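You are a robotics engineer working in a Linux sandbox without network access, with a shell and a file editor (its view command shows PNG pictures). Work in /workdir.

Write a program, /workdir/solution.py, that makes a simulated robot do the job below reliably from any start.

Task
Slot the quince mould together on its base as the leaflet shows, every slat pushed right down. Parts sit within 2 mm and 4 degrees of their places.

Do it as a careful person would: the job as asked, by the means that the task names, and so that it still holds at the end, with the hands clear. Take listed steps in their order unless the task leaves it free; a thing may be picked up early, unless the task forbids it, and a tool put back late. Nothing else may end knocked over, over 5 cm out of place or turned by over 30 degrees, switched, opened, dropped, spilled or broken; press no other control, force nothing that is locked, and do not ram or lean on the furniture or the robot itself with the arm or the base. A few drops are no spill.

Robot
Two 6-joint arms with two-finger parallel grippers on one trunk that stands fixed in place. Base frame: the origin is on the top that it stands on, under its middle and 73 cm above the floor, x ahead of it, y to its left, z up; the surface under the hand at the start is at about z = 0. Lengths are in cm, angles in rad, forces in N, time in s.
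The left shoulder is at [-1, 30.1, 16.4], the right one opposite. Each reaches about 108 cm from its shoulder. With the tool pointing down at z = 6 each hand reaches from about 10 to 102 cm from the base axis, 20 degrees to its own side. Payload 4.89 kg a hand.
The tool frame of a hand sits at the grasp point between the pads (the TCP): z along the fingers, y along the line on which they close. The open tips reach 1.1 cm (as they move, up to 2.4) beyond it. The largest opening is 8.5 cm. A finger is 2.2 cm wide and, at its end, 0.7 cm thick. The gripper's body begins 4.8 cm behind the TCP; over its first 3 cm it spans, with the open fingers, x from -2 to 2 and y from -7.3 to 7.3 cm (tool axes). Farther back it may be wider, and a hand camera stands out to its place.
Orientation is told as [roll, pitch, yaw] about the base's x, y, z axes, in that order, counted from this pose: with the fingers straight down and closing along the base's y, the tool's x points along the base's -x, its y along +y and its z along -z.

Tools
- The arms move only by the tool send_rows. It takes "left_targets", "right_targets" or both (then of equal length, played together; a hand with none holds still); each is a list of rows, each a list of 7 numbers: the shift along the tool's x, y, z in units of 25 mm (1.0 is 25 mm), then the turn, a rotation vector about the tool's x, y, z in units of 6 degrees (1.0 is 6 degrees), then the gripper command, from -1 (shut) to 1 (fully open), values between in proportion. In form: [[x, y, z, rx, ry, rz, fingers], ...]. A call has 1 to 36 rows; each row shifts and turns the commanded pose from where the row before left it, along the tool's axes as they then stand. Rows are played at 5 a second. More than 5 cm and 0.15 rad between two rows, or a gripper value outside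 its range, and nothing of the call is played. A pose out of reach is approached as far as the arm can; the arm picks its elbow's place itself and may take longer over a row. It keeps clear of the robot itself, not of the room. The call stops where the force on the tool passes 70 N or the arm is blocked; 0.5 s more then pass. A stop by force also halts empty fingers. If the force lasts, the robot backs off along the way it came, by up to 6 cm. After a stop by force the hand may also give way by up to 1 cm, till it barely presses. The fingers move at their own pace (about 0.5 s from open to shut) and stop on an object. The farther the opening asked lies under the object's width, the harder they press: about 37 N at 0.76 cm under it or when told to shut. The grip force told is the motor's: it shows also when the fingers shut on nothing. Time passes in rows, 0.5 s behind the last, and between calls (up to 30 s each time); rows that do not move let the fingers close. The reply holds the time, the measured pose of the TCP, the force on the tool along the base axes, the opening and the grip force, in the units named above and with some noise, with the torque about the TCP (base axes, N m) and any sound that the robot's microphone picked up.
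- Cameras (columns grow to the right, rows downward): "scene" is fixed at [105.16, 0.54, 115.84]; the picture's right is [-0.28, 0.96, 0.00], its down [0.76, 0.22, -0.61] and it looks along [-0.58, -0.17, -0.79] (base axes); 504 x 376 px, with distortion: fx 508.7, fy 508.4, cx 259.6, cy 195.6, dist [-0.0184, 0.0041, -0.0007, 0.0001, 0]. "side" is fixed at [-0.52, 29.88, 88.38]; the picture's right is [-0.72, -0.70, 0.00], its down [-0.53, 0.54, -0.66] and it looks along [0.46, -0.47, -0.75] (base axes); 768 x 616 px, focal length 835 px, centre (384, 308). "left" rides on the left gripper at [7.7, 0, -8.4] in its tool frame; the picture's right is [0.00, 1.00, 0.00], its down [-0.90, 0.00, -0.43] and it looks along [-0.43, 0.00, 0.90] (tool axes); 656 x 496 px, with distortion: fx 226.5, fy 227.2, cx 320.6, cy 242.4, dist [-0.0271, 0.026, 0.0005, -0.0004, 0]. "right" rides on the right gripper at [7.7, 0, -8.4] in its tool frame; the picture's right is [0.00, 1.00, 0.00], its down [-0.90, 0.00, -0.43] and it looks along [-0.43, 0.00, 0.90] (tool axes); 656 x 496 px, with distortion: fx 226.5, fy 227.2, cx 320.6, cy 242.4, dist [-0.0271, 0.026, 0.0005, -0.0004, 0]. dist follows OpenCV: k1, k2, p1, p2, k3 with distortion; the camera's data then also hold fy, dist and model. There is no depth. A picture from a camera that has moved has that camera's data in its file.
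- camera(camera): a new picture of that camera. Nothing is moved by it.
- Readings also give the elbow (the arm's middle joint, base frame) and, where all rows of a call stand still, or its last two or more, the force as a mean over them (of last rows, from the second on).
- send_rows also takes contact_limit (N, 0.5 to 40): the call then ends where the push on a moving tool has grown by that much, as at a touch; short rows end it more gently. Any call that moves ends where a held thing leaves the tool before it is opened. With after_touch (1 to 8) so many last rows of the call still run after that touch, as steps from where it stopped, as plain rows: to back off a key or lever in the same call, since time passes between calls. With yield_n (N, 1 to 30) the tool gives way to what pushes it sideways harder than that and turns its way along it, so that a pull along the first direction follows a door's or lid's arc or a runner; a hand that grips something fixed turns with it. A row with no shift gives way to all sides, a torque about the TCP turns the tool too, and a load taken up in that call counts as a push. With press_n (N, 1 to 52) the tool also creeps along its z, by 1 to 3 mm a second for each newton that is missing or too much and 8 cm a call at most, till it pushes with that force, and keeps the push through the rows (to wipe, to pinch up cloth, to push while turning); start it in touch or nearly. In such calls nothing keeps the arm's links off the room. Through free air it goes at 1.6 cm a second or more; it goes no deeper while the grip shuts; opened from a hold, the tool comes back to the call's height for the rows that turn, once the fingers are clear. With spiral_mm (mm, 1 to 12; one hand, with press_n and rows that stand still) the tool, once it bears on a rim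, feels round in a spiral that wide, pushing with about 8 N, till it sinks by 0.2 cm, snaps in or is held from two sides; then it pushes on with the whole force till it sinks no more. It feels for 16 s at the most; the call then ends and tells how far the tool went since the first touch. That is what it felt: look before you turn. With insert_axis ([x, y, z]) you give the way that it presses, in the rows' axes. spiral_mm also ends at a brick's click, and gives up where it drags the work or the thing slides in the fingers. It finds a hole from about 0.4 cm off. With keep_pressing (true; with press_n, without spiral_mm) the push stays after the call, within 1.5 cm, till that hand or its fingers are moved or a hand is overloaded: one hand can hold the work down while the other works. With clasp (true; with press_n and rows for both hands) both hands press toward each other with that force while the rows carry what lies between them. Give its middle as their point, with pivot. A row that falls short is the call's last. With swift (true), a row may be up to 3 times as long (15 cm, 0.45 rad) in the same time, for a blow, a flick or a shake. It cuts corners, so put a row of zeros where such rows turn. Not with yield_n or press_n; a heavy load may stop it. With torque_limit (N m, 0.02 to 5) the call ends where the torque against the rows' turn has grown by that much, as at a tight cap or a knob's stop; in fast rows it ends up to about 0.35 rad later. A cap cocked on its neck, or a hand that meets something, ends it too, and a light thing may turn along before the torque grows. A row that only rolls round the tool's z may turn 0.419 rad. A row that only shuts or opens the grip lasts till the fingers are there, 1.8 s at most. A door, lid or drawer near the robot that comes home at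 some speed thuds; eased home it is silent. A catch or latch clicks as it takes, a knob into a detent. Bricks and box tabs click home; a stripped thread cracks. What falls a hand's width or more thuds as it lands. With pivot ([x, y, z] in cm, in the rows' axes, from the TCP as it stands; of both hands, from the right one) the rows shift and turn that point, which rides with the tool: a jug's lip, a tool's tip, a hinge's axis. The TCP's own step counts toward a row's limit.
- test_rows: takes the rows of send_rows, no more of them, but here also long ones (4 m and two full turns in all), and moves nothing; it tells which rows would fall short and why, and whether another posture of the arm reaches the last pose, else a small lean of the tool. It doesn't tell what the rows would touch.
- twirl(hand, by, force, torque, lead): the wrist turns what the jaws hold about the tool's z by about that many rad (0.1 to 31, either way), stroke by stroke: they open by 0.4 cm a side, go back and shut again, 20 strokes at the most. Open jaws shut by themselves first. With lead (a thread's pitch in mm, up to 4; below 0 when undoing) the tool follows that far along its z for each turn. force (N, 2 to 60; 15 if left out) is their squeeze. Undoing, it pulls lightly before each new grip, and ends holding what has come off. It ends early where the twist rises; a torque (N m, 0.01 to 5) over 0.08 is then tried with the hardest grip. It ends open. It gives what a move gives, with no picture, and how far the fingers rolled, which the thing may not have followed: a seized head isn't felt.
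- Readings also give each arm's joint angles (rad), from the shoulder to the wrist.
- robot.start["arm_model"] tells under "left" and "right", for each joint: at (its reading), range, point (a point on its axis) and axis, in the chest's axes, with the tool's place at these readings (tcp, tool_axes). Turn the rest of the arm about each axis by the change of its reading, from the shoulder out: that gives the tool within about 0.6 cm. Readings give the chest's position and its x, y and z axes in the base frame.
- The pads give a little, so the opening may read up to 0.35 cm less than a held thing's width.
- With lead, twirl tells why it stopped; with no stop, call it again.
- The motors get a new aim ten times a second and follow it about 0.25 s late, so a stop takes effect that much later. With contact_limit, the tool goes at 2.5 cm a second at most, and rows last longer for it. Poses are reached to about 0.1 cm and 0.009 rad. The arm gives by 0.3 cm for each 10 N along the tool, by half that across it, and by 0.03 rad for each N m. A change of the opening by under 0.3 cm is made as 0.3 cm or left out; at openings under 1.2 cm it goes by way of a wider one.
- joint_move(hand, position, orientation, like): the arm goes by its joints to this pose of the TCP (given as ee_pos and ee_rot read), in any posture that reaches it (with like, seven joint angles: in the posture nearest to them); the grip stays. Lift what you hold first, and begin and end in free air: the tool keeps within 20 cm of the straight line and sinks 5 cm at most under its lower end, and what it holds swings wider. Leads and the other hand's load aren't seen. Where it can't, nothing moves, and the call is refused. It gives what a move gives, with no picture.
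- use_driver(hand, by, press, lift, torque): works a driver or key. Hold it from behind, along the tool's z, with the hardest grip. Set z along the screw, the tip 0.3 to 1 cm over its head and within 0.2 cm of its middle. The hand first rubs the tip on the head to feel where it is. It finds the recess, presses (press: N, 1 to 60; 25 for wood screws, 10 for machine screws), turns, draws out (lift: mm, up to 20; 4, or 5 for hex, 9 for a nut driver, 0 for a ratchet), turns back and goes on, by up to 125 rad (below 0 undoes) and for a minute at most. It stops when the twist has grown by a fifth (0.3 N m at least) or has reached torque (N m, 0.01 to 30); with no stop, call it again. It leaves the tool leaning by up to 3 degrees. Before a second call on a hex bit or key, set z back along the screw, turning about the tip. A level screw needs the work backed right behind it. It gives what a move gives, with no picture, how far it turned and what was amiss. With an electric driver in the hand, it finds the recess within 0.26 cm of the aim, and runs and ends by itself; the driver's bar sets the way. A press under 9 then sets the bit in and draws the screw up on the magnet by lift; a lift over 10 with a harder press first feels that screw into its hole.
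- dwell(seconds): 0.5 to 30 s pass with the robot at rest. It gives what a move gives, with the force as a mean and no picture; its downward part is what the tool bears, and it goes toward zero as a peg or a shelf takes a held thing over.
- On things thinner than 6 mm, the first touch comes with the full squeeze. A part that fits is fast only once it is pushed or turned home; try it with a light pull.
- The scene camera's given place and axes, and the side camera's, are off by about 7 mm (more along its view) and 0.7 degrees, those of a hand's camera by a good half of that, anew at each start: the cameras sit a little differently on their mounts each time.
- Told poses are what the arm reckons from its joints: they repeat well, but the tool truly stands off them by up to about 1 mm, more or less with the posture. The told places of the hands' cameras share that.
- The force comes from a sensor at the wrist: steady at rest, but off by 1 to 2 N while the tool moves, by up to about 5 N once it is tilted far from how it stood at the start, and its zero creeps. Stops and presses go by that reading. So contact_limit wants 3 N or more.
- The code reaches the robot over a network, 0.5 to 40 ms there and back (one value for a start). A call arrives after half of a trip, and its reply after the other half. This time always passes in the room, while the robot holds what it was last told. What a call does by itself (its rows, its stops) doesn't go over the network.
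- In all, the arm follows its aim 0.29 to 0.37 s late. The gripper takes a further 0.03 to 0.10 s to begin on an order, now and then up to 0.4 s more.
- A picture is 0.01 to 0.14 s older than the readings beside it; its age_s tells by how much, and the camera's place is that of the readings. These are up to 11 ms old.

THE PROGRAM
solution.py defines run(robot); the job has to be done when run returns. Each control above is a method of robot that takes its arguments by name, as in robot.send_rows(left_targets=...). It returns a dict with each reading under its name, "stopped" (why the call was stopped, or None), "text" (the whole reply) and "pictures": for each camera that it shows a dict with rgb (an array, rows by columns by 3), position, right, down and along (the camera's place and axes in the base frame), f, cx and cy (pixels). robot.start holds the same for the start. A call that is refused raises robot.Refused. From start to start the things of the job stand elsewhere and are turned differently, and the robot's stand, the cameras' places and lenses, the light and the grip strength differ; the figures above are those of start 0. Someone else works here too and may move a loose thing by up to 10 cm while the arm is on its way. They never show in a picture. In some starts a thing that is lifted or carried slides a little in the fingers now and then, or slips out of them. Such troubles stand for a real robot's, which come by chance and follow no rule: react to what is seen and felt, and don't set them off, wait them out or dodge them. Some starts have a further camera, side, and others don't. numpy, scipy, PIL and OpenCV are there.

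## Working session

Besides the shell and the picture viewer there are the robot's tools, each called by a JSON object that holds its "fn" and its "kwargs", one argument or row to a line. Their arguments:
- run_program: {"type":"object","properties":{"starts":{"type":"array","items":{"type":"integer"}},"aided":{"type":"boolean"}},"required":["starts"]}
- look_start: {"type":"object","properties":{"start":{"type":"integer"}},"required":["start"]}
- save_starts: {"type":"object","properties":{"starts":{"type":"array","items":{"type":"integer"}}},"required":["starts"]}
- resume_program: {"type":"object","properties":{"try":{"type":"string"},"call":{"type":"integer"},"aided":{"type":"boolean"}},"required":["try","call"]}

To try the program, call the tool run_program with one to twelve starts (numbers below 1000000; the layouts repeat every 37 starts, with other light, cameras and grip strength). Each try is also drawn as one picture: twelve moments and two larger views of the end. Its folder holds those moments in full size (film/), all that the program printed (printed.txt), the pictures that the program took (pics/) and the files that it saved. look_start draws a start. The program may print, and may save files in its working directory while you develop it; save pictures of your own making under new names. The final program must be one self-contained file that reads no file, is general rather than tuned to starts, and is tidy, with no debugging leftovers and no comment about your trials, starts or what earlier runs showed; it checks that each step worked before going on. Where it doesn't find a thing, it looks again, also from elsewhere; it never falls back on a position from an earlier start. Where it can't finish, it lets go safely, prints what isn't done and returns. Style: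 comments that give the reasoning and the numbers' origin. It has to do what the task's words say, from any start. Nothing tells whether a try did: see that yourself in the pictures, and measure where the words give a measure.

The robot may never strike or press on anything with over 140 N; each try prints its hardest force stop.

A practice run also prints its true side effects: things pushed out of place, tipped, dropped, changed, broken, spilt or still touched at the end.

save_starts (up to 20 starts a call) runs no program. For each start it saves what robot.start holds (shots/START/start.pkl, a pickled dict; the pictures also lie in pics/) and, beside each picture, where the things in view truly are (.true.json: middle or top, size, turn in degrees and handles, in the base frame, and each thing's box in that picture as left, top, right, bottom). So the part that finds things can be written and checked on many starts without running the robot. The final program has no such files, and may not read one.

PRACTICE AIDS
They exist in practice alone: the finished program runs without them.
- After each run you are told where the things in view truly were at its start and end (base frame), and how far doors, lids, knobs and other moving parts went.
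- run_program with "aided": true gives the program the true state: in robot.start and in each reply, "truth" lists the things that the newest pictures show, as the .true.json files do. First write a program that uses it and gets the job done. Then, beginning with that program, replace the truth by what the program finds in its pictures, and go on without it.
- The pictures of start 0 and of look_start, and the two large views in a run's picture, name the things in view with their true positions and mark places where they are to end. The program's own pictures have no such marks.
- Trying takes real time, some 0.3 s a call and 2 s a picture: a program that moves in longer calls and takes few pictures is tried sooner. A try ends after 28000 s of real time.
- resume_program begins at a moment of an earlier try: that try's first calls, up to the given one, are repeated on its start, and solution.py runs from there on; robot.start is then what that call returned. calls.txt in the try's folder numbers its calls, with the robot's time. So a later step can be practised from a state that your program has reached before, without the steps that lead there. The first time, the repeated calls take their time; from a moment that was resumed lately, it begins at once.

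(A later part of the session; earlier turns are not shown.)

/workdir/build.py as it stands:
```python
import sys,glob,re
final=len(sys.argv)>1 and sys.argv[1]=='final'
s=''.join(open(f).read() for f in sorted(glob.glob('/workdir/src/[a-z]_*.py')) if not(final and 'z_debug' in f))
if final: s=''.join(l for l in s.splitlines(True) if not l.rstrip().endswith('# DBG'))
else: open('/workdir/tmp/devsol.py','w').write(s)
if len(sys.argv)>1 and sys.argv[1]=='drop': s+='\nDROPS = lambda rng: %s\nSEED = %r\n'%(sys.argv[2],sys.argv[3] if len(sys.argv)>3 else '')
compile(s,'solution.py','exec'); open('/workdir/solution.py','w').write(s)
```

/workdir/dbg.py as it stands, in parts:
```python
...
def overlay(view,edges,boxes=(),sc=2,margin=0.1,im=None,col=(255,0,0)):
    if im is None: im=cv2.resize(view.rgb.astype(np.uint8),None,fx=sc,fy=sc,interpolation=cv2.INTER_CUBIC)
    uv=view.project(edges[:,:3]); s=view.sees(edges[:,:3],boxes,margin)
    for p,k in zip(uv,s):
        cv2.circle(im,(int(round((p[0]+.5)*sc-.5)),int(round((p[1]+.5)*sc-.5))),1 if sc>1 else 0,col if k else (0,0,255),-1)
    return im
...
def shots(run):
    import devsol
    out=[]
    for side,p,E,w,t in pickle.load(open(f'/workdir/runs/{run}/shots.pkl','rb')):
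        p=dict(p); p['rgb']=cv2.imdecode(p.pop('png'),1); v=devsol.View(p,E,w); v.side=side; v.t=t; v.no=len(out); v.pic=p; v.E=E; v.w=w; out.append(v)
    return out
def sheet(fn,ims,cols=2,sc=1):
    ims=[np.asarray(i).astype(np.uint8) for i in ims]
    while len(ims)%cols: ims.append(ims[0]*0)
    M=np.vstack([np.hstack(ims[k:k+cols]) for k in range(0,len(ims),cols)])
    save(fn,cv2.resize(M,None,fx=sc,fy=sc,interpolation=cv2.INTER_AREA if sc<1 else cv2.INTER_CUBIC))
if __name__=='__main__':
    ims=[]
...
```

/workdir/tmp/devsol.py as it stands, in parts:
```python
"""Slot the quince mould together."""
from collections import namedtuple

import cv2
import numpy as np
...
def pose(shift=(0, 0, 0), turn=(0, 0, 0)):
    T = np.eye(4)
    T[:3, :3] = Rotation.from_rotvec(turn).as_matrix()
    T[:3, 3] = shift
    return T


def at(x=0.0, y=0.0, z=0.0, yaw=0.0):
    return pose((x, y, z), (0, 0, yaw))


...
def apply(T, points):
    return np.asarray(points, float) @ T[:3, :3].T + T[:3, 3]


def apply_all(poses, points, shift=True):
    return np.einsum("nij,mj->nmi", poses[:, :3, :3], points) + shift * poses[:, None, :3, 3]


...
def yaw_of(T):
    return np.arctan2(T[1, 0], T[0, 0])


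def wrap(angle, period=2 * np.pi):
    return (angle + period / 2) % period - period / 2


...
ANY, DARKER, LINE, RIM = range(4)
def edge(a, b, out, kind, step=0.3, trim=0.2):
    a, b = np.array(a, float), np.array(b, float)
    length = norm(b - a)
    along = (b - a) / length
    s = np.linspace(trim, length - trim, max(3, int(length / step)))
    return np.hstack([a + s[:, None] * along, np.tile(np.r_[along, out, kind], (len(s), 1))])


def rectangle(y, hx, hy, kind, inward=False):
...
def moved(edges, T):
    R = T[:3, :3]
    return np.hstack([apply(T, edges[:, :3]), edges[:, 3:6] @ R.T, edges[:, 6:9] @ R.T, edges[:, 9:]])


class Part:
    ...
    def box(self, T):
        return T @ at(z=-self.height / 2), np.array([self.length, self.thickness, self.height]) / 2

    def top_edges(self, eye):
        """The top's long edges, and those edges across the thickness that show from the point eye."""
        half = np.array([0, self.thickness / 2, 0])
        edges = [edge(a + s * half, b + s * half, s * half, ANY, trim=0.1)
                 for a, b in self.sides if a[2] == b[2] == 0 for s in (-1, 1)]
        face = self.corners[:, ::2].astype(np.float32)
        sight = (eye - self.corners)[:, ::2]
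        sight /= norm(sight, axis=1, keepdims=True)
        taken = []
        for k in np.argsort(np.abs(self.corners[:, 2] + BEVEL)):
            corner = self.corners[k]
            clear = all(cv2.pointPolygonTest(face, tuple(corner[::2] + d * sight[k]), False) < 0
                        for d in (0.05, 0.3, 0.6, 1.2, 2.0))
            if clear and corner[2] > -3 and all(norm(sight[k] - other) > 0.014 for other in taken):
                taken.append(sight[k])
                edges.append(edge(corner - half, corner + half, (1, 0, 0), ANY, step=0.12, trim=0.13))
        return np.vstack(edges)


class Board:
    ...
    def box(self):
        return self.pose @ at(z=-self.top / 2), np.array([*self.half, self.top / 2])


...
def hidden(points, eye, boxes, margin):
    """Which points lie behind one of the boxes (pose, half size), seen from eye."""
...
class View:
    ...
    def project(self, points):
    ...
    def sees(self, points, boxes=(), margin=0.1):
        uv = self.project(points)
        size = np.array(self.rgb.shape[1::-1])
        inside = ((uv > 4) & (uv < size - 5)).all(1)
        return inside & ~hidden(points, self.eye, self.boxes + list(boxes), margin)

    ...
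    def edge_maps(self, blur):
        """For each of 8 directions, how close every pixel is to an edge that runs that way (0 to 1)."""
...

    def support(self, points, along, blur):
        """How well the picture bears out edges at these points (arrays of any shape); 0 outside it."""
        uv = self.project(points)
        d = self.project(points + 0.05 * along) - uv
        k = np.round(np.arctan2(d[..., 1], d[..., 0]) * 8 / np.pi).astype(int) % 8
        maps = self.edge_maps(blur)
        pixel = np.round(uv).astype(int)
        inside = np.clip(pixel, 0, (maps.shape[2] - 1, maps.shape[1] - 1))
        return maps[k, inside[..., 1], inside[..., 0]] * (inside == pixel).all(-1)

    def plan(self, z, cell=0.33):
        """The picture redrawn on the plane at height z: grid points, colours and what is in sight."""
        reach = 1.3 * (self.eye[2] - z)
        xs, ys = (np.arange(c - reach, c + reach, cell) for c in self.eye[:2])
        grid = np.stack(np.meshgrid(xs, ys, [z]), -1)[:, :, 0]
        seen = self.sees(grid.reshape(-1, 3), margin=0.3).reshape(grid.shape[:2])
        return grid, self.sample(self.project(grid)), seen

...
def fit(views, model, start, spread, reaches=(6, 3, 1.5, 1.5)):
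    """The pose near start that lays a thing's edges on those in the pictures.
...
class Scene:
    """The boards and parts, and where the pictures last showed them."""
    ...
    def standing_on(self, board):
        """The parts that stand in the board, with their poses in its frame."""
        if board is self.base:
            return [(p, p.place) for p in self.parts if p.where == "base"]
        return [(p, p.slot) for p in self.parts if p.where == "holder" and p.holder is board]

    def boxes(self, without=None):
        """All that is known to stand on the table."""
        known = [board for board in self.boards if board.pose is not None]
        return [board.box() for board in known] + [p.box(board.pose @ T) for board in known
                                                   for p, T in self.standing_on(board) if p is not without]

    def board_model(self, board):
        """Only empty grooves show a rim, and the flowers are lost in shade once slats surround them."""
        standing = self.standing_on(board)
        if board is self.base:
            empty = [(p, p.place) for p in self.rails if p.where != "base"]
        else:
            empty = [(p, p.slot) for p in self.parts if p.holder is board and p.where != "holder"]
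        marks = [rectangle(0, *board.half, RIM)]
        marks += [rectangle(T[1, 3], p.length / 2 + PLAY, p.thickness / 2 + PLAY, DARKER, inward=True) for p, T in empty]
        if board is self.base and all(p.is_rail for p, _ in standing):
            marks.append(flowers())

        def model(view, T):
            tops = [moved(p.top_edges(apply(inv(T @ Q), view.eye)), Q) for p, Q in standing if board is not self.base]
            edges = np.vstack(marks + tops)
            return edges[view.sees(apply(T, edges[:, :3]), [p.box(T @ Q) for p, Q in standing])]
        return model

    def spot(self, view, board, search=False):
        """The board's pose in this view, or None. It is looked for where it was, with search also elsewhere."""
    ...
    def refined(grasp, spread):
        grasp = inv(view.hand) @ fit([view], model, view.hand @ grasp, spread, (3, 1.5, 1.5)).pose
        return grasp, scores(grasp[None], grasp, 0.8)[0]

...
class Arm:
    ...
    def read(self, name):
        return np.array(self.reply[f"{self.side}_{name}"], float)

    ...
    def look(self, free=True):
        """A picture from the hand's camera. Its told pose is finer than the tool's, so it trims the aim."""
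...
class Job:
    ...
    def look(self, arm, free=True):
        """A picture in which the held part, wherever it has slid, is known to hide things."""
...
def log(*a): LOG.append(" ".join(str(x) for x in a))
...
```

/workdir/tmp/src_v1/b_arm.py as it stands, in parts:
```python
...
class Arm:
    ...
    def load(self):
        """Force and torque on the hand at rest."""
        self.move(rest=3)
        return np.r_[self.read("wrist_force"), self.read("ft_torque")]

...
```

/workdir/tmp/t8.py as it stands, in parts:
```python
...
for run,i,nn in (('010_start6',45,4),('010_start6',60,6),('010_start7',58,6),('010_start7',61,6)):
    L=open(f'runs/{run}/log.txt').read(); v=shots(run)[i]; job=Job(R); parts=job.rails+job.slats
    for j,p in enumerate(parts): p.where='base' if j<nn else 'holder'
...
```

View /workdir/tmp/b.png

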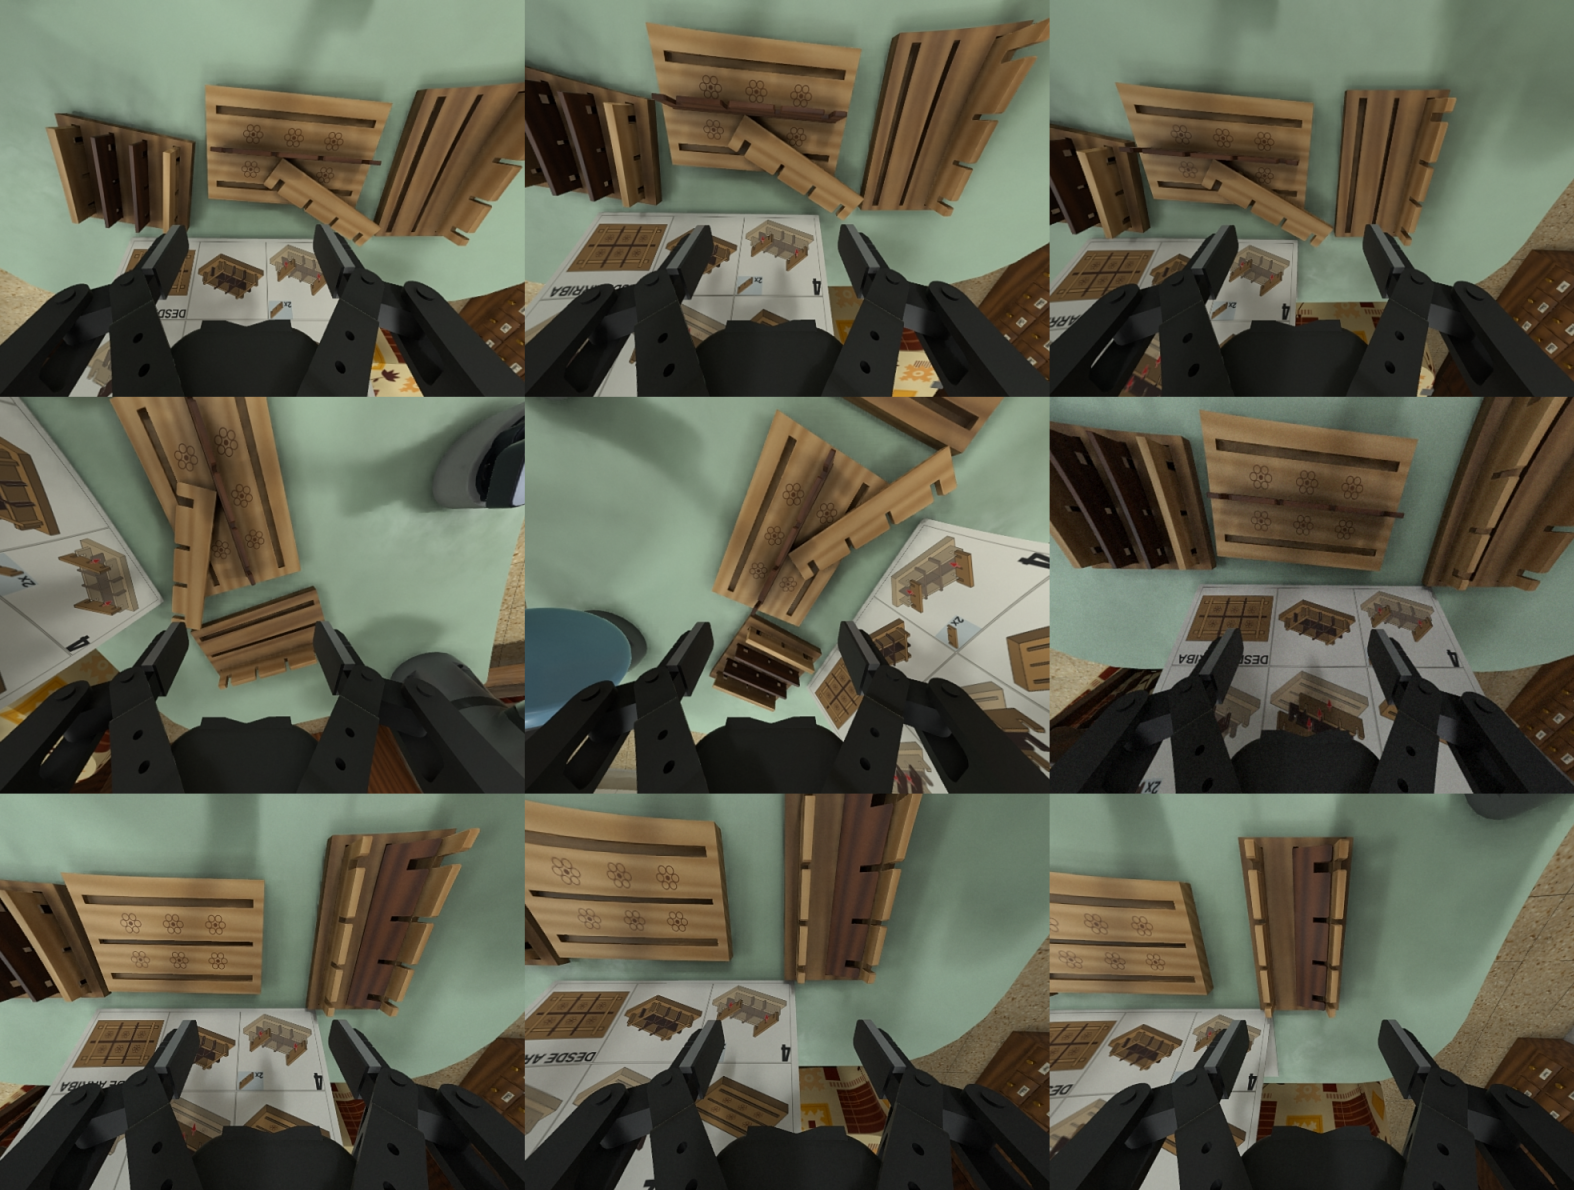

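View /workdir/tmp/a.png

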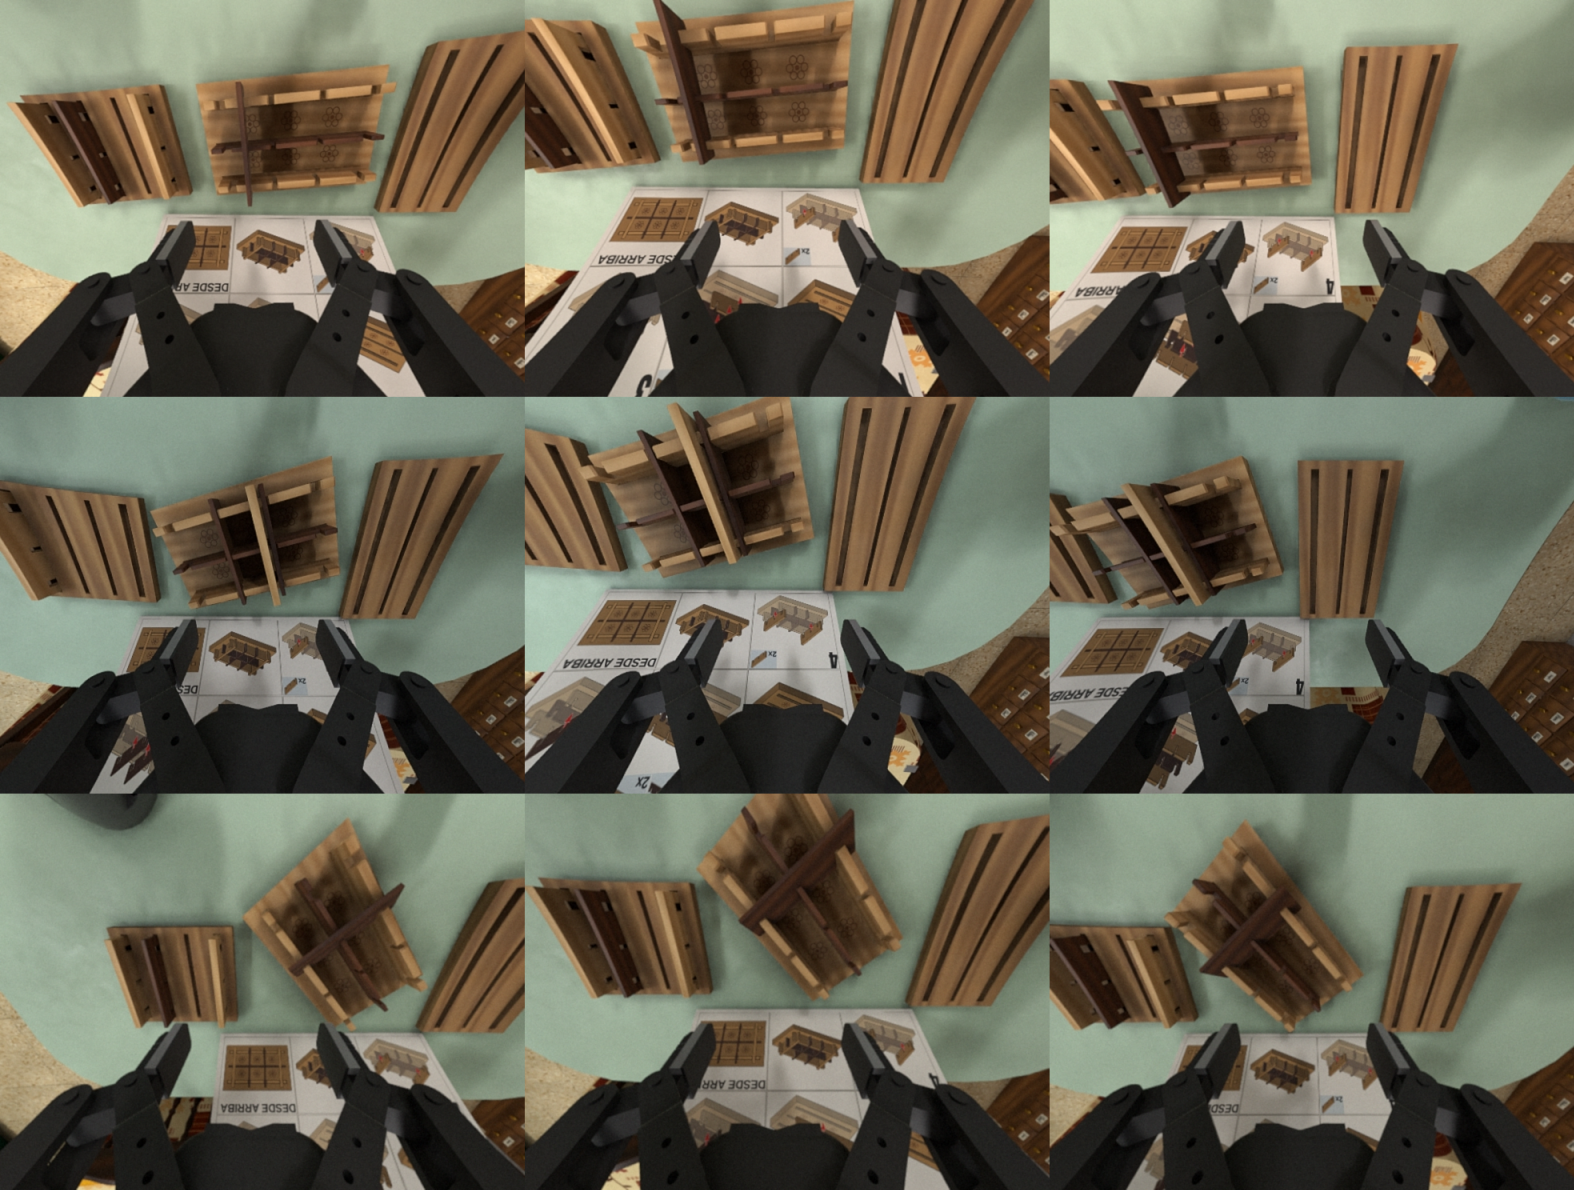

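```bash
cd /workdir && python3 -c "
import cv2,os;print(cv2.__version__,os.cpu_count()); print(cv2.createLineSegmentDetector())" ; grep '^T' runs/012_start19/log.txt | tail -1 | cut -c1-900; grep '^T' runs/012_start22/log.txt | tail -1 | cut -c1-900; ls shots | head -50 | tr '\n' ' '; python3 - <<'E'
import json,glob
for s in (0,1,2,3,4,5,6,7,8,9,10,11):
    f=glob.glob(f'/workdir/shots/{s}/pics/*scene*.true.json') or glob.glob(f'/workdir/shots/{s}/*scene*.true.json')
    if not f: continue
    t=json.load(open(f[0])); t=t['things'] if isinstance(t,dict) else t
    print(s,[(q['name'][:13],q.get('centre'),q.get('yaw'),q.get('size') if 'leaf' in q['name'] else '') for q in t if 'leaflet' in q['name'] or 'base' in q['name'] or 'holder' in q['name']])
E
```

```text
4.12.0 2
< cv2.LineSegmentDetector 0x7fc390458c10>
T 24 115.6 hand (33.04 -11.97 22.03 | 0.1 0.0 -68.7) [('mould base', [33.9, -9.1, 1.3], -95.0, 0), ('side rail', [37.6, 21.2, 3.4], 0.0, 0), ('middle rail', [33.5, -9.1, 4.5], 85.0, 12), ('side rail', [42.7, -2.5, 3.1], 55.0, 90), ('end slat', [40.1, -28.6, 3.1], -12.0, 0), ('thin slat', [39.1, -33.3, 3.1], -12.0, 0), ('thin slat', [38.0, -38.0, 3.1], -12.0, 0), ('end slat', [37.0, -42.7, 3.1], -12.0, 0), ('mould leaflet', [61.2, -19.5, 13.3], -91.0, 0), ('slat holder', [38.5, -35.6, 0.9], -102.0, 0), ('rail holder', [37.6, 16.4, 0.9], -90.0, 0)]
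T 18 79.8 hand (27.58 3.32 21.99 | 0.3 0.0 -68.6) [('mould base', [27.9, -12.3, 1.3], -91.0, 0), ('side rail', [27.6, 21.5, 3.4], 0.0, 8), ('middle rail', [27.6, 18.5, 2.8], 0.0, 69), ('side rail', [27.6, 11.6, 3.4], 0.0, 0), ('end slat', [29.0, -29.8, 3.1], 0.0, 0), ('thin slat', [29.0, -34.6, 3.1], 0.0, 0), ('thin slat', [29.0, -39.4, 3.1], 0.0, 0), ('end slat', [29.0, -44.2, 3.1], 0.0, 0), ('rail holder', [27.6, 16.4, 0.9], -90.0, 0), ('mould leaflet', [50.5, -10.0, 13.3], -90.0, 0), ('slat holder', [29.0, -37.0, 0.9], -90.0, 0)]
0 1 10 11 12 13 14 15 16 17 18 19 2 20 21 22 23 24 25 26 27 28 29 3 30 31 32 33 34 35 36 4 5 6 7 8 9 0 [('mould base', [35.1, -8.9, 1.3], -87.0, ''), ('mould leaflet', [55.5, -10.0, 13.3], -90.0, [42.0, 19.3, 26.5]), ('rail holder', [32.6, 16.4, 0.9], -90.0, ''), ('slat holder', [34.4, -36.8, 0.9], -90.0, '')]
1 [('mould base', [34.0, -6.6, 1.3], -82.0, ''), ('mould leaflet', [56.2, -12.1, 13.3], -91.0, [42.0, 19.3, 26.5]), ('slat holder', [33.8, -35.2, 0.9], -79.0, ''), ('rail holder', [32.6, 16.4, 0.9], -90.0, '')]
2 [('mould base', [34.3, -6.3, 1.3], -89.0, ''), ('mould leaflet', [55.7, -9.3, 13.3], -90.0, [42.0, 19.3, 26.5]), ('slat holder', [32.2, -34.8, 0.9], -100.0, ''), ('rail holder', [32.6, 16.4, 0.9], -90.0, '')]
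3 [('mould base', [33.7, -8.5, 1.3], 69.0, ''), ('mould leaflet', [61.3, -8.5, 13.3], -89.0, [42.0, 19.3, 26.5]), ('slat holder', [37.5, -35.7, 0.9], -87.0, ''), ('rail holder', [37.2, 16.6, 0.9], -89.0, '')]
4 [('mould base', [28.5, -5.3, 1.3], -17.0, ''), ('mould leaflet', [55.9, -12.0, 13.3], -89.0, [42.0, 19.3, 26.5]), ('slat holder', [35.1, -36.2, 0.9], -87.0, ''), ('rail holder', [32.6, 16.4, 0.9], -90.0, '')]
5 [('mould base', [34.2, -10.3, 1.3], -104.0, ''), ('mould leaflet', [60.5, -10.0, 13.3], -90.0, [42.0, 19.3, 26.5]), ('rail holder', [37.6, 16.4, 0.9], -90.0, ''), ('slat holder', [38.4, -37.4, 0.9], -92.0, '')]
6 [('mould base', [27.8, -9.1, 1.3], -124.0, ''), ('mould leaflet', [55.5, -20.7, 13.3], -89.0, [42.0, 19.3, 26.5]), ('slat holder', [32.6, -36.3, 0.9], -91.0, ''), ('rail holder', [32.6, 16.4, 0.9], -90.0, '')]
7 [('mould base', [33.4, -7.2, 1.3], -98.0, ''), ('mould leaflet', [56.3, -8.7, 13.3], -91.0, [42.0, 19.3, 26.5]), ('slat holder', [35.0, -36.7, 0.9], -86.0, ''), ('rail holder', [32.6, 16.4, 0.9], -90.0, '')]
8 [('mould base', [24.2, -9.1, 1.3], -127.0, ''), ('mould leaflet', [51.4, -9.9, 13.3], -91.0, [42.0, 19.3, 26.5]), ('rail holder', [27.3, 16.3, 0.9], -89.0, ''), ('slat holder', [27.4, -36.3, 0.9], -92.0, '')]
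9 [('mould base', [37.0, -7.6, 1.3], -107.0, ''), ('mould leaflet', [61.4, -10.0, 13.3], -91.0, [42.0, 19.3, 26.5]), ('rail holder', [37.6, 16.4, 0.9], -90.0, ''), ('slat holder', [38.8, -37.1, 0.9], -90.0, '')]
10 [('mould base', [22.9, -11.6, 1.3], -91.0, ''), ('mould leaflet', [46.1, -13.7, 13.3], -91.0, [42.0, 19.3, 26.5]), ('rail holder', [22.6, 16.4, 0.9], -90.0, '')]
11 [('mould base', [31.3, -8.4, 1.3], 103.0, ''), ('mould leaflet', [55.8, -15.4, 13.3], -90.0, [42.0, 19.3, 26.5]), ('slat holder', [30.4, -36.6, 0.9], -105.0, ''), ('rail holder', [32.6, 16.4, 0.9], -90.0, '')]
```

```bash
cd /workdir && python3 - <<'E'
import re
s=open('src/a_geom.py').read()
s=s.replace('''    def top_edges(self, eye):''','''    def outline(self):
        """The edges round both faces, and for each the normals of the two sides on which it can be seen."""
        edges, normals = [], []
        for a, b in self.sides:
            if norm(b - a) > 0.5:
                out = np.cross(b - a, (0, 1, 0)) / norm(b - a)
                outer = abs(a[2] - b[2]) > 3 or max(abs((a + b)[2] + self.height) - self.height, -1) > -0.01
                for face in np.array([(0, -1, 0), (0, 1, 0)]):
                    edges.append(edge(a + face * self.thickness / 2, b + face * self.thickness / 2, out, ANY, step=0.45))
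                    normals += [(face, out if outer else face)] * len(edges[-1])
        return np.vstack(edges), np.array(normals)

    def top_edges(self, eye):''')
open('src/a_geom.py','w').write(s)
E
cat > src/c_find.py <<'E'


# ------------------------------------------------------------------ finding a part that has fallen
class Search:
    """Finds a part in any pose, from several views.

    Straight edges that the known things don't explain are placed in space from pairs of views. The part
    is laid along each such line, rolled round it and slid along it, and the best poses are refined.
    """

    def __init__(self, scene, views, part):
        self.views, self.part = views, part
        self.boxes = scene.boxes(without=part)
        self.edges, self.normals = part.outline()
        self.known = [box[0][:3, 3] for box in self.boxes]
        self.unexplained = [self.mask(scene, view) for view in views]

    def mask(self, scene, view):
        """For each of the 8 directions, the pixels at which an edge is neither hidden nor a known thing's."""
        edges = scene.edges(view, without=self.part)
        k, pixel, _ = view.cells(edges[:, :3], edges[:, 3:6])
        known = np.zeros((8, *view.rgb.shape[:2]), np.uint8)
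        for dk in (-1, 0, 1):
            known[(k + dk) % 8, pixel[:, 1], pixel[:, 0]] = 1
        v, u = np.indices(known.shape[1:])
        far = view.eye + 30 * view.rays(np.stack([u, v], -1)[::4, ::4].reshape(-1, 2))
        clear = view.sees(far, margin=0.3).reshape(u[::4, ::4].shape)[v // 4, u // 4]
        return np.array([clear & (cv2.dilate(m, np.ones((3, 3))) == 0) for m in known])

    def evidence(self, points, along, blur):
        """For each view: from -0.3 where no edge is to 0.7 where one is, 0 where nothing can be told."""
        found = []
        for view, unexplained in zip(self.views, self.unexplained):
            k, pixel, inside = view.cells(points, along)
            cell = k, pixel[..., 1], pixel[..., 0]
            found.append((view.edge_maps(blur)[cell] - 0.3) * (unexplained[cell] & inside))
        return np.array(found)

    def lines(self, count):
        """The end points of the likeliest new straight edges in space."""
        rays = []
        for view, unexplained in zip(self.views, self.unexplained):
            grey = (70 * np.log1p(view.rgb[..., 0] / 8)).astype(np.uint8)
            ends = cv2.createLineSegmentDetector(cv2.LSD_REFINE_STD, 0.8, 0.6, 1.2).detect(grey)[0].reshape(-1, 2, 2)
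            d = ends[:, 1] - ends[:, 0]
            k = np.round(np.arctan2(d[:, 1], d[:, 0]) * 8 / np.pi).astype(int) % 8
            pixel = np.clip(np.linspace(ends[:, 0], ends[:, 1], 12).round().astype(int), 0, np.array(grey.shape[::-1]) - 1)
            ends = ends[(norm(d, axis=1) > 18) & (unexplained[k, pixel[..., 1], pixel[..., 0]].mean(0) > 0.5)]
            rays.append(view.rays(ends.reshape(-1, 2)).reshape(-1, 2, 3))
        lines = []
        for (a, own), (b, others) in permutations(zip(self.views, rays), 2):
            planes = np.cross(others[:, 0], others[:, 1])
            depth = (planes @ (b.eye - a.eye))[:, None, None] / (np.einsum("mk,nek->mne", planes, own) + 1e-9)
            ends = (a.eye + depth[..., None] * own).reshape(-1, 2, 3)
            length = norm(ends[:, 1] - ends[:, 0], axis=1)
            lines.append(ends[(np.abs(ends[..., 2] - 6.3) < 6.5).all(1) & (length > 2.5) & (length < self.part.length + 1)])
        lines = np.vstack(lines)
        span = lines[:, 1] - lines[:, 0]
        length = norm(span, axis=1)
        score = self.evidence(np.linspace(lines[:, 0], lines[:, 1], 12), span / length[:, None], 0.8).mean((0, 1))
        score *= np.sqrt(length)
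        best = []
        while len(best) < count and score.max() > 0:
            k = score.argmax()
            best.append(lines[k])
            score[(norm(np.cross(lines - lines[k, 0], span[k] / length[k]), axis=2) < 0.25).all(1)] = 0
        return best

    def scores(self, poses, blur, chosen=slice(None), exact=False):
        """The summed evidence for the part's edges. Those across it tell most, since grain runs lengthwise."""
        edges, normals = self.edges[chosen], self.normals[chosen]
        points = apply_all(poses, edges[:, :3])
        found = self.evidence(points, apply_all(poses, edges[:, 3:6], False), blur)
        for view, seen in zip(self.views, found):
            eye = np.einsum("nji,nj->ni", poses[:, :3, :3], view.eye - poses[:, :3, 3])
            seen *= (np.einsum("nk,msk->nms", eye, normals) > np.einsum("mk,msk->ms", edges[:, :3], normals)).any(2)
            if exact:
                seen *= ~hidden(points.reshape(-1, 3), view.eye, self.boxes, 0).reshape(seen.shape)
        weight = np.where(np.abs(edges[:, 3]) > 0.5, 1, 2)
        return found.mean(0) @ weight / weight.sum()

    def along_line(self, line):
        """Likely poses in which one of the part's four long edges lies on the line."""
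        part, length = self.part, norm(line[1] - line[0])
        x = (line[1] - line[0]) / length
        frame = pose(line.mean(0), Rotation.align_vectors([x], [(1, 0, 0)])[0].as_rotvec())
        rolls = [pose(turn=(a, 0, 0)) for a in np.arange(0, 2 * np.pi, 0.07)]
        corners = [at(0, s * part.thickness / 2, z) for s in (-1, 1) for z in (0, part.height)]
        poses = np.array([frame @ roll @ corner for corner in corners for roll in rolls])
        middle = (np.abs(self.edges[:, 3]) > 0.5) & (np.abs(self.edges[:, 0]) < length / 2)
        rough = self.scores(poses, 1.2, middle) - (self.lowest(poses) < -0.7)
        slides = np.array([at(s) for s in np.arange(-1, 1.01, 0.03) * (part.length - length + 3) / 2])
        found = []
        for _ in range(6):
            k = rough.argmax()
            rough[max(k - 2, 0):k + 3] = -1
            slid = poses[k] @ slides
            found.append(slid[self.scores(slid, 1.5, slice(0, None, 2)).argmax()])
        return found

    def lowest(self, poses):
        return apply_all(poses, self.part.corners)[..., 2].min(1)

    def model(self, view, T):
        eye = apply(inv(T), view.eye)
        edges = self.edges[(np.einsum("mk,msk->ms", eye - self.edges[:, :3], self.normals) > 0).any(1)]
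        return edges[view.sees(apply(T, edges[:, :3]), self.boxes, margin=0)]

    def best(self, guesses=()):
        poses = np.array([T for line in self.lines(50) for T in self.along_line(line)]).reshape(-1, 4, 4)
        poses = [*guesses, *poses[np.argsort(-self.scores(poses, 2.0, exact=True))[:25]]]
        poses = np.array([fit(self.views, self.model, T, [0.5, 0.5, 0.5, 0.2, 0.1, 0.1], (4, 2.5, 1.5)).pose for T in poses])
        scores = self.scores(poses, 0.8, exact=True)
        self.all = poses, scores  # DBG
        return poses[scores.argmax()], scores.max()
E
python3 - <<'E'
s=open('/workdir/src/a_geom.py').read()
s=s.replace("from collections import namedtuple\n","from collections import namedtuple\nfrom itertools import permutations\n")
old=s[s.index("    def support(self, points, along, blur):"):s.index("    def plan(self")]
new='''    def cells(self, points, along):
        """Where edges at these points (arrays of any shape) fall in the edge maps, and whether inside them."""
        uv = self.project(points)
        d = self.project(points + 0.05 * along) - uv
        k = np.round(np.arctan2(d[..., 1], d[..., 0]) * 8 / np.pi).astype(int) % 8
        pixel = np.round(uv).astype(int)
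        nearest = np.clip(pixel, 0, np.array(self.rgb.shape[1::-1]) - 1)
        return k, nearest, (nearest == pixel).all(-1)

    def support(self, points, along, blur):
        """How well the picture bears out edges at these points; 0 outside it."""
        k, pixel, inside = self.cells(points, along)
        return self.edge_maps(blur)[k, pixel[..., 1], pixel[..., 0]] * inside

    def rays(self, uv):
        """The unit directions, in the base frame, in which these pixels look."""
        flat = cv2.undistortPoints((uv - self.centre)[:, None] / self.focal, np.eye(3), np.array(self.dist))[:, 0]
        rays = np.c_[flat, np.ones(len(flat))] @ self.camera[:3, :3].T
        return rays / norm(rays, axis=1, keepdims=True)

'''
s=s.replace(old,new)
open('/workdir/src/a_geom.py','w').write(s)
s=open('/workdir/src/b_scene.py').read()
s=s.replace('''    def board_model(self, board):''','''    def edges(self, view, without=None):
        """Points, close together, on all edges of known things that this view may show."""
        edges = []
        for board in self.boards:
            if board.pose is not None:
                foot = board.pose @ at(z=-board.top)
                edges += [moved(self.board_model(board)(view, board.pose), board.pose), moved(rectangle(0, *board.half, ANY), foot)]
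                edges += [moved(p.outline()[0], board.pose @ T) for p, T in self.standing_on(board) if p is not without]
        edges = np.vstack(edges)
        edges = edges[view.sees(edges[:, :3], self.boxes(without), margin=0)]
        return np.vstack([edges + np.c_[s * edges[:, 3:6], np.zeros((len(edges), 7))] for s in (-0.15, 0, 0.15)])

    def board_model(self, board):''')
open('/workdir/src/b_scene.py','w').write(s)
E
cat > tmp/f1.py <<'E'
import sys,re,time,ast; sys.path.insert(0,'/workdir'); sys.path.insert(0,'/workdir/tmp')
from dbg import *
import devsol as D
from devsol import *
def load(run,j=0):
    S=shots(run); st=pickle.load(open(f'runs/{run}/states.pkl','rb'))[j]
    sc=Scene()
    for b,T in zip(sc.boards,st['boards']): b.pose=T
    for p,w in zip(sc.parts,st['where']): p.where=w
    views=S[st['shot']:st['shot']+5]
    for b in sc.boards:
        if b.pose is None:
            for v in views:
                if sc.spot(v,b,True) is not None: break
    T=[l for l in open(f'runs/{run}/log.txt') if l.startswith('T ')]
    tr=ast.literal_eval(T[-1][T[-1].index('['):]) if T else []
    return sc,views,sc.parts[st['part']],tr
def desc(part,T):
    c=(T@at(z=-part.height/2))[:3,3]; return '%s yaw %.0f tilt %.0f'%(c.round(2),np.degrees(wrap(yaw_of(T),np.pi)),np.degrees(np.arccos(T[2,2])))
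if __name__=='__main__':
  ims=[]
  for run in sys.argv[1:]:
    sc,views,part,tr=load(run); t=time.time()
    s=Search(sc,views,part); T,score=s.best()
    c=(T@at(z=-part.height/2))[:3,3]
    near=min([q for q in tr if 'holder' not in q[0] and 'mould' not in q[0]],key=lambda q:norm(c-q[1])) if tr else None
    P,Q=s.all; far=[q for p,q in zip(P,Q) if norm((p@at(z=-part.height/2))[:3,3]-c)>0.5]
    print(run,part.name,desc(part,T),'score %.3f next %.3f hits %d'%(score,max(far+[-1]),len(Q)-len(far)),near,'%.1fs'%(time.time()-t))
    v=views[1]; ims.append(overlay(v,moved(s.model(v,T),T),sc=1)[:330])
  sheet('tmp/a.png',ims,3,0.8)
E
python3 build.py && python3 tmp/f1.py $(cd runs; ls -d 012_*)
```

```text
012_start18 middle rail [ 41.41 -17.9    0.36] yaw -89 tilt 150 score 0.170 next 0.156 hits 1 ('middle rail', [27.8, -11.8, 4.9], 85.0, 2) 9.7s
012_start19 first side rail [42.7  -2.49  3.06] yaw 56 tilt 89 score 0.222 next 0.100 hits 17 ('side rail', [42.7, -2.5, 3.1], 55.0, 90) 9.8s
012_start20 middle rail [ 53.09 -14.55  11.17] yaw 1 tilt 89 score 0.095 next 0.077 hits 13 ('middle rail', [32.6, -9.2, 4.9], -77.0, 2) 9.1s
012_start21 first end slat [ 43.63 -19.45   3.68] yaw -90 tilt 152 score 0.150 next 0.143 hits 2 ('side rail', [38.8, -8.2, 4.5], 81.0, 0) 8.1s
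012_start22 middle rail [ 40.57 -10.87   1.53] yaw -89 tilt 148 score 0.180 next 0.177 hits 1 ('end slat', [29.0, -29.8, 3.1], 0.0, 0) 8.3s
012_start23 first thin slat [ 32.09 -15.63   7.05] yaw 4 tilt 1 score 0.154 next 0.110 hits 8 ('thin slat', [32.1, -15.5, 7.1], 4.0, 0) 7.7s
012_start24 second side rail [32.81 21.24  3.44] yaw 0 tilt 2 score 0.096 next 0.092 hits 3 ('side rail', [32.8, 21.2, 3.4], 0.0, 0) 8.5s
012_start25 first end slat [30.71 -6.61  7.07] yaw 15 tilt 4 score 0.122 next 0.114 hits 6 ('end slat', [30.7, -6.6, 7.1], 15.0, 0) 7.3s
012_start26 middle rail [46.1  -3.95  0.97] yaw -86 tilt 32 score 0.139 next 0.133 hits 1 ('side rail', [32.6, 11.7, 3.4], 0.0, 0) 8.9s
012_start30 first end slat [45.87 -1.89  1.19] yaw 88 tilt 32 score 0.119 next 0.117 hits 1 ('thin slat', [32.3, -7.1, 4.9], -73.0, 0) 8.0s
012_start32 first thin slat [45.3  -0.6   2.42] yaw -90 tilt 39 score 0.079 next 0.070 hits 1 ('side rail', [31.9, -15.3, 4.5], 40.0, 0) 7.9s
012_start36 middle rail [ 45.44 -12.77   1.62] yaw 88 tilt 144 score 0.149 next 0.143 hits 1 ('end slat', [34.0, -29.8, 3.1], 0.0, 0) 9.1s
```

```bash
cd /workdir && cat > tmp/f2.py <<'E'
from f1 import *
ims=[]
for run in ['012_start18','012_start22','012_start25','012_start32','012_start30','012_start26']:
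    sc,views,part,tr=load(run); v=views[1]
    c=cv2.GaussianBlur(v.rgb,(0,0),1)
    red=np.log((c[...,0]+8)/(c[...,1]+8)); cloth=np.percentile(red[:250],15)
    print(run,cloth)
    ims.append(cv2.applyColorMap(np.clip((red-cloth)/0.8*255,0,255).astype(np.uint8),cv2.COLORMAP_JET)[...,::-1][:380])
sheet('tmp/a.png',ims,3,0.7)
E
PYTHONPATH=tmp python3 tmp/f2.py
```

```text
Traceback (most recent call last):
  File "/workdir/tmp/f2.py", line 1, in <module>
    from f1 import *
  File "/workdir/tmp/f1.py", line 2, in <module>
    from dbg import *
  File "/workdir/dbg.py", line 1, in <module>
    import sys, pickle, numpy as np, cv2
ModuleNotFoundError: No module named 'cv2'
```

View /workdir/tmp/a.png

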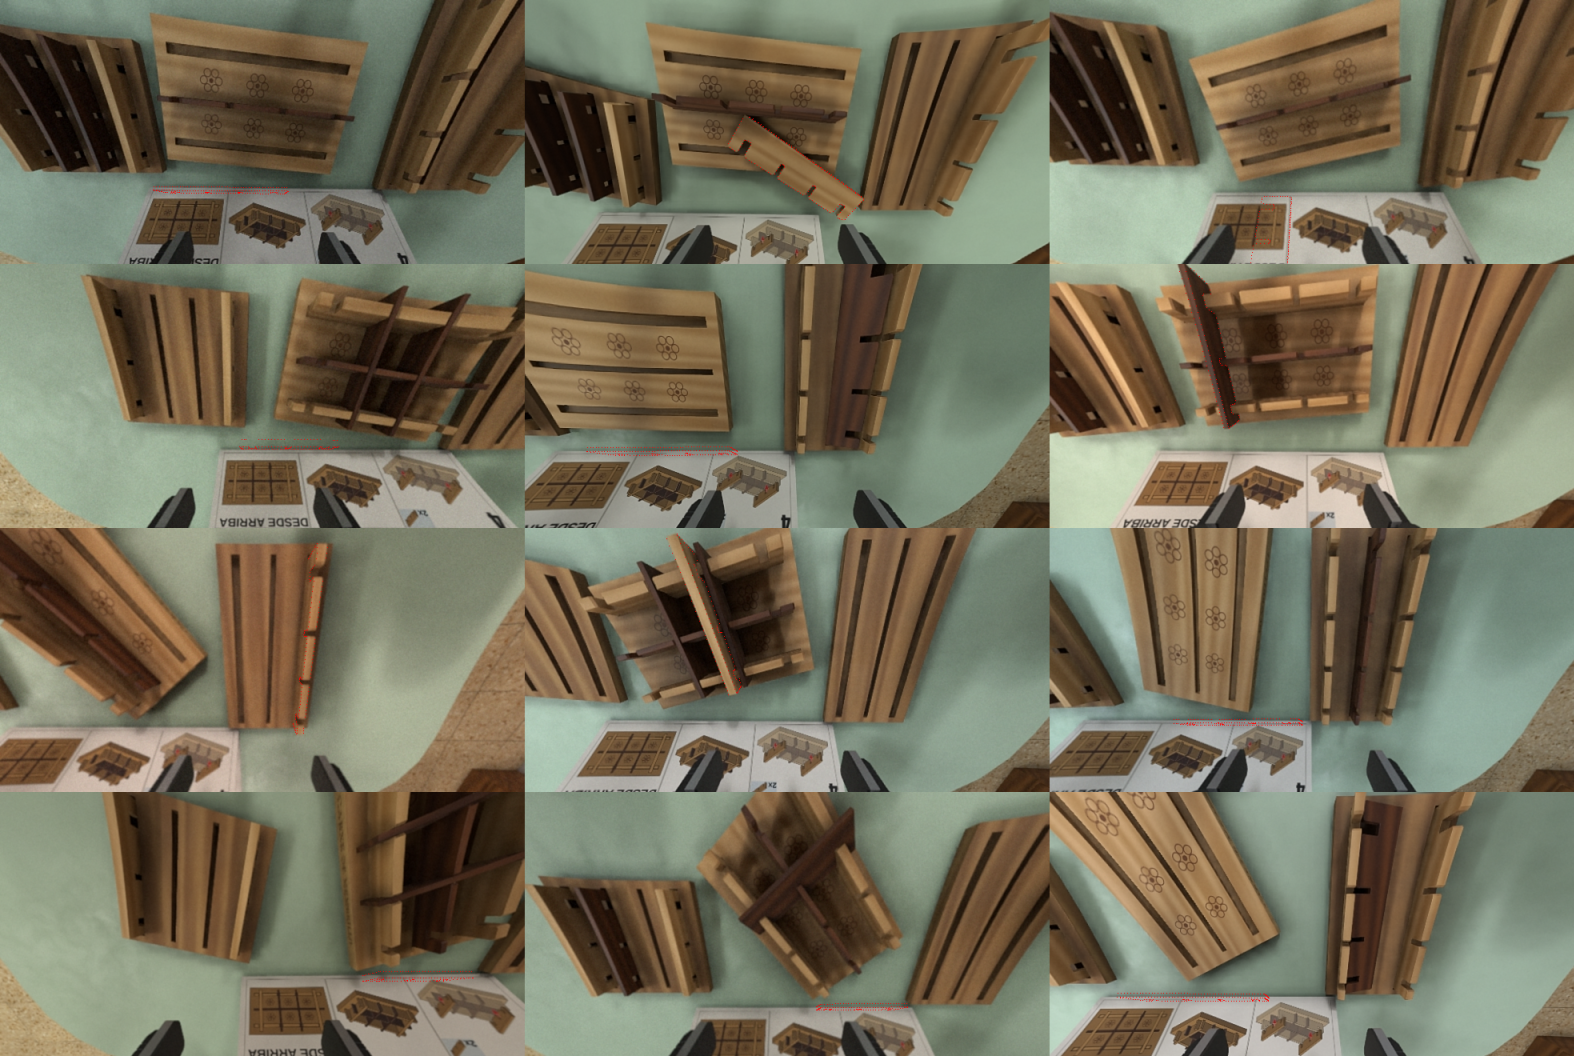

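```bash
cd /workdir && python3 tmp/f2.py
```

```text
012_start18 -0.13701214
012_start22 -0.14515314
012_start25 -0.12851897
012_start32 -0.107740626
012_start30 -0.07730866
012_start26 -0.16007182
```

View /workdir/tmp/a.png

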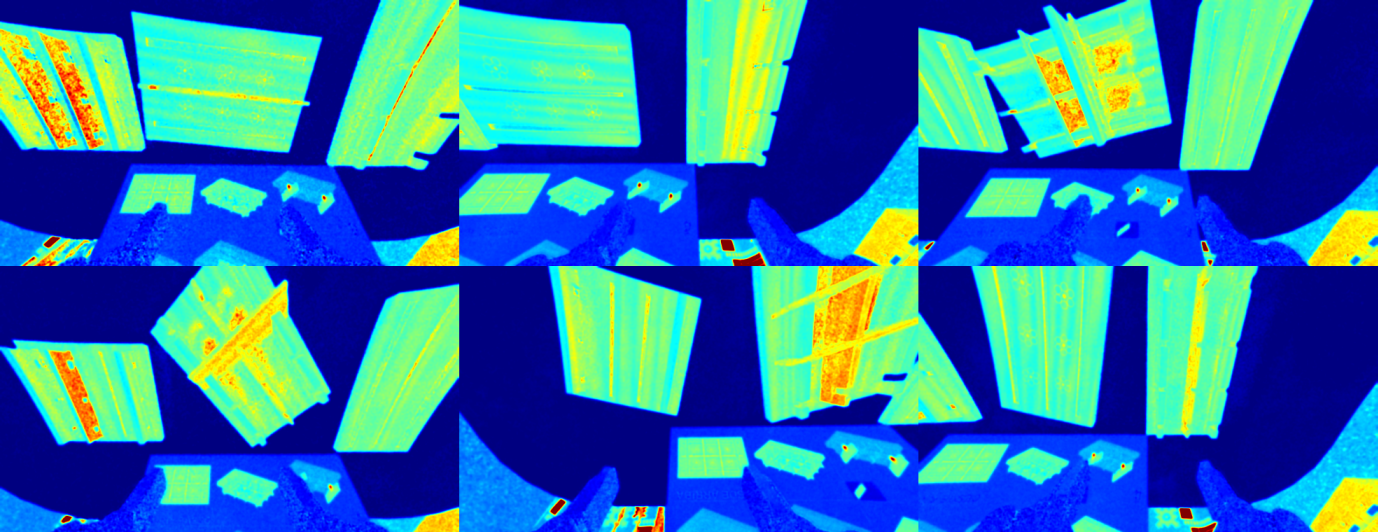

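```bash
cd /workdir && python3 - <<'E'
s=open('/workdir/src/a_geom.py').read()
s=s.replace('''    def rays(self, uv):''','''    def redness(self):
        """Log of red over green, counted from the cloth: paper has about 0.13, and wood over 0.28."""
        smooth = cv2.GaussianBlur(self.rgb, (0, 0), 1) + 8
        ratio = np.log(smooth[..., 0] / smooth[..., 1])
        return ratio - np.percentile(ratio, 8)

    def rays(self, uv):''')
open('/workdir/src/a_geom.py','w').write(s)
s=open('/workdir/src/c_find.py').read()
old=s[s.index("    def mask(self"):s.index("    def lines(self")]
new='''    def weigh(self, scene, view):
        """What an edge of the part would be worth at each pixel, for each of 8 directions and two blurs.

        That is 0.7 on a sharp edge, -0.3 on plain wood and -1 away from wood. It is 0 behind the
        hand, and on the edges of known things.
        """
        edges = scene.edges(view, without=self.part)
        k, pixel, _ = view.cells(edges[:, :3], edges[:, 3:6])
        known = np.zeros((8, *view.rgb.shape[:2]), np.uint8)
        for dk in (-1, 0, 1):
            known[(k + dk) % 8, pixel[:, 1], pixel[:, 0]] = 1
        new = np.array([cv2.dilate(m, np.ones((3, 3))) == 0 for m in known])
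        v, u = np.indices(known.shape[1:])
        far = view.eye + 30 * view.rays(np.stack([u, v], -1)[::4, ::4].reshape(-1, 2))
        clear = view.sees(far, margin=0.3).reshape(u[::4, ::4].shape)[v // 4, u // 4]
        wood = cv2.dilate(view.redness(), np.ones((7, 7))) > 0.2
        return {blur: clear * np.where(wood, new * (view.edge_maps(blur) - 0.3), -1) for blur in (SHARP, WIDE)}

    def evidence(self, points, along, blur):
        found = []
        for view, worth in zip(self.views, self.worth):
            k, pixel, inside = view.cells(points, along)
            found.append(worth[blur][k, pixel[..., 1], pixel[..., 0]] * inside)
        return np.array(found)

'''
s=s.replace(old,new)
s=s.replace("self.unexplained = [self.mask(scene, view) for view in views]","self.worth = [self.weigh(scene, view) for view in views]")
s=s.replace("for view, unexplained in zip(self.views, self.unexplained):","for view, worth in zip(self.views, self.worth):")
s=s.replace("(unexplained[k, pixel[..., 1], pixel[..., 0]].mean(0) > 0.5)","(worth[SHARP][k, pixel[..., 1], pixel[..., 0]].mean(0) > 0.05)")
s=s.replace("None], 0.8)","None], SHARP)").replace("poses, 1.2, middle","poses, SHARP, middle").replace("slid, 1.5,","slid, WIDE,").replace("poses, 2.0,","poses, WIDE,").replace("poses, 0.8,","poses, SHARP,")
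s=s.replace("class Search:","SHARP, WIDE = 0.8, 1.5\n\n\nclass Search:")
open('/workdir/src/c_find.py','w').write(s)
E
python3 build.py && python3 tmp/f1.py $(cd runs; ls -d 012_*)
```

```text
012_start18 middle rail [27.91 13.23  0.77] yaw 0 tilt 124 score 0.029 next 0.004 hits 1 ('side rail', [27.6, 11.6, 3.4], 0.0, 0) 9.0s
012_start19 first side rail [42.7  -2.49  3.06] yaw 56 tilt 89 score 0.222 next -1.000 hits 25 ('side rail', [42.7, -2.5, 3.1], 55.0, 90) 9.5s
012_start20 middle rail [31.41 12.83  4.6 ] yaw 6 tilt 55 score 0.011 next 0.010 hits 5 ('side rail', [32.1, 11.4, 3.4], 8.0, 0) 8.6s
012_start21 first end slat [ 32.45 -28.5    3.02] yaw -3 tilt 7 score 0.125 next 0.056 hits 20 ('end slat', [32.5, -28.1, 3.1], -3.0, 0) 7.5s
012_start22 middle rail [27.53 18.5   2.74] yaw 0 tilt 68 score 0.081 next 0.035 hits 3 ('middle rail', [27.6, 18.5, 2.8], 0.0, 69) 8.5s
012_start23 first thin slat [ 32.09 -15.63   7.05] yaw 4 tilt 1 score 0.154 next 0.090 hits 12 ('thin slat', [32.1, -15.5, 7.1], 4.0, 0) 7.2s
012_start24 second side rail [32.8  21.24  3.43] yaw 0 tilt 2 score 0.096 next 0.054 hits 16 ('side rail', [32.8, 21.2, 3.4], 0.0, 0) 8.2s
012_start25 first end slat [30.71 -6.61  7.07] yaw 15 tilt 4 score 0.122 next 0.085 hits 18 ('end slat', [30.7, -6.6, 7.1], 15.0, 0) 6.9s
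012_start26 middle rail [32.53 17.08  3.43] yaw -0 tilt 165 score 0.048 next 0.029 hits 2 ('middle rail', [32.7, 16.5, 3.4], 0.0, 0) 8.0s
012_start30 first end slat [ 33.93 -30.04   3.05] yaw -13 tilt 1 score 0.107 next 0.072 hits 11 ('end slat', [34.0, -29.9, 3.1], -13.0, 0) 6.9s
012_start32 first thin slat [ 50.86 -25.2    7.31] yaw -89 tilt 37 score 0.047 next 0.045 hits 5 ('end slat', [34.0, -29.8, 3.1], 0.0, 0) 6.6s
012_start36 middle rail [32.11 12.37  4.25] yaw 0 tilt 56 score 0.053 next 0.049 hits 1 ('side rail', [32.1, 11.2, 3.4], 0.0, 8) 8.3s
```

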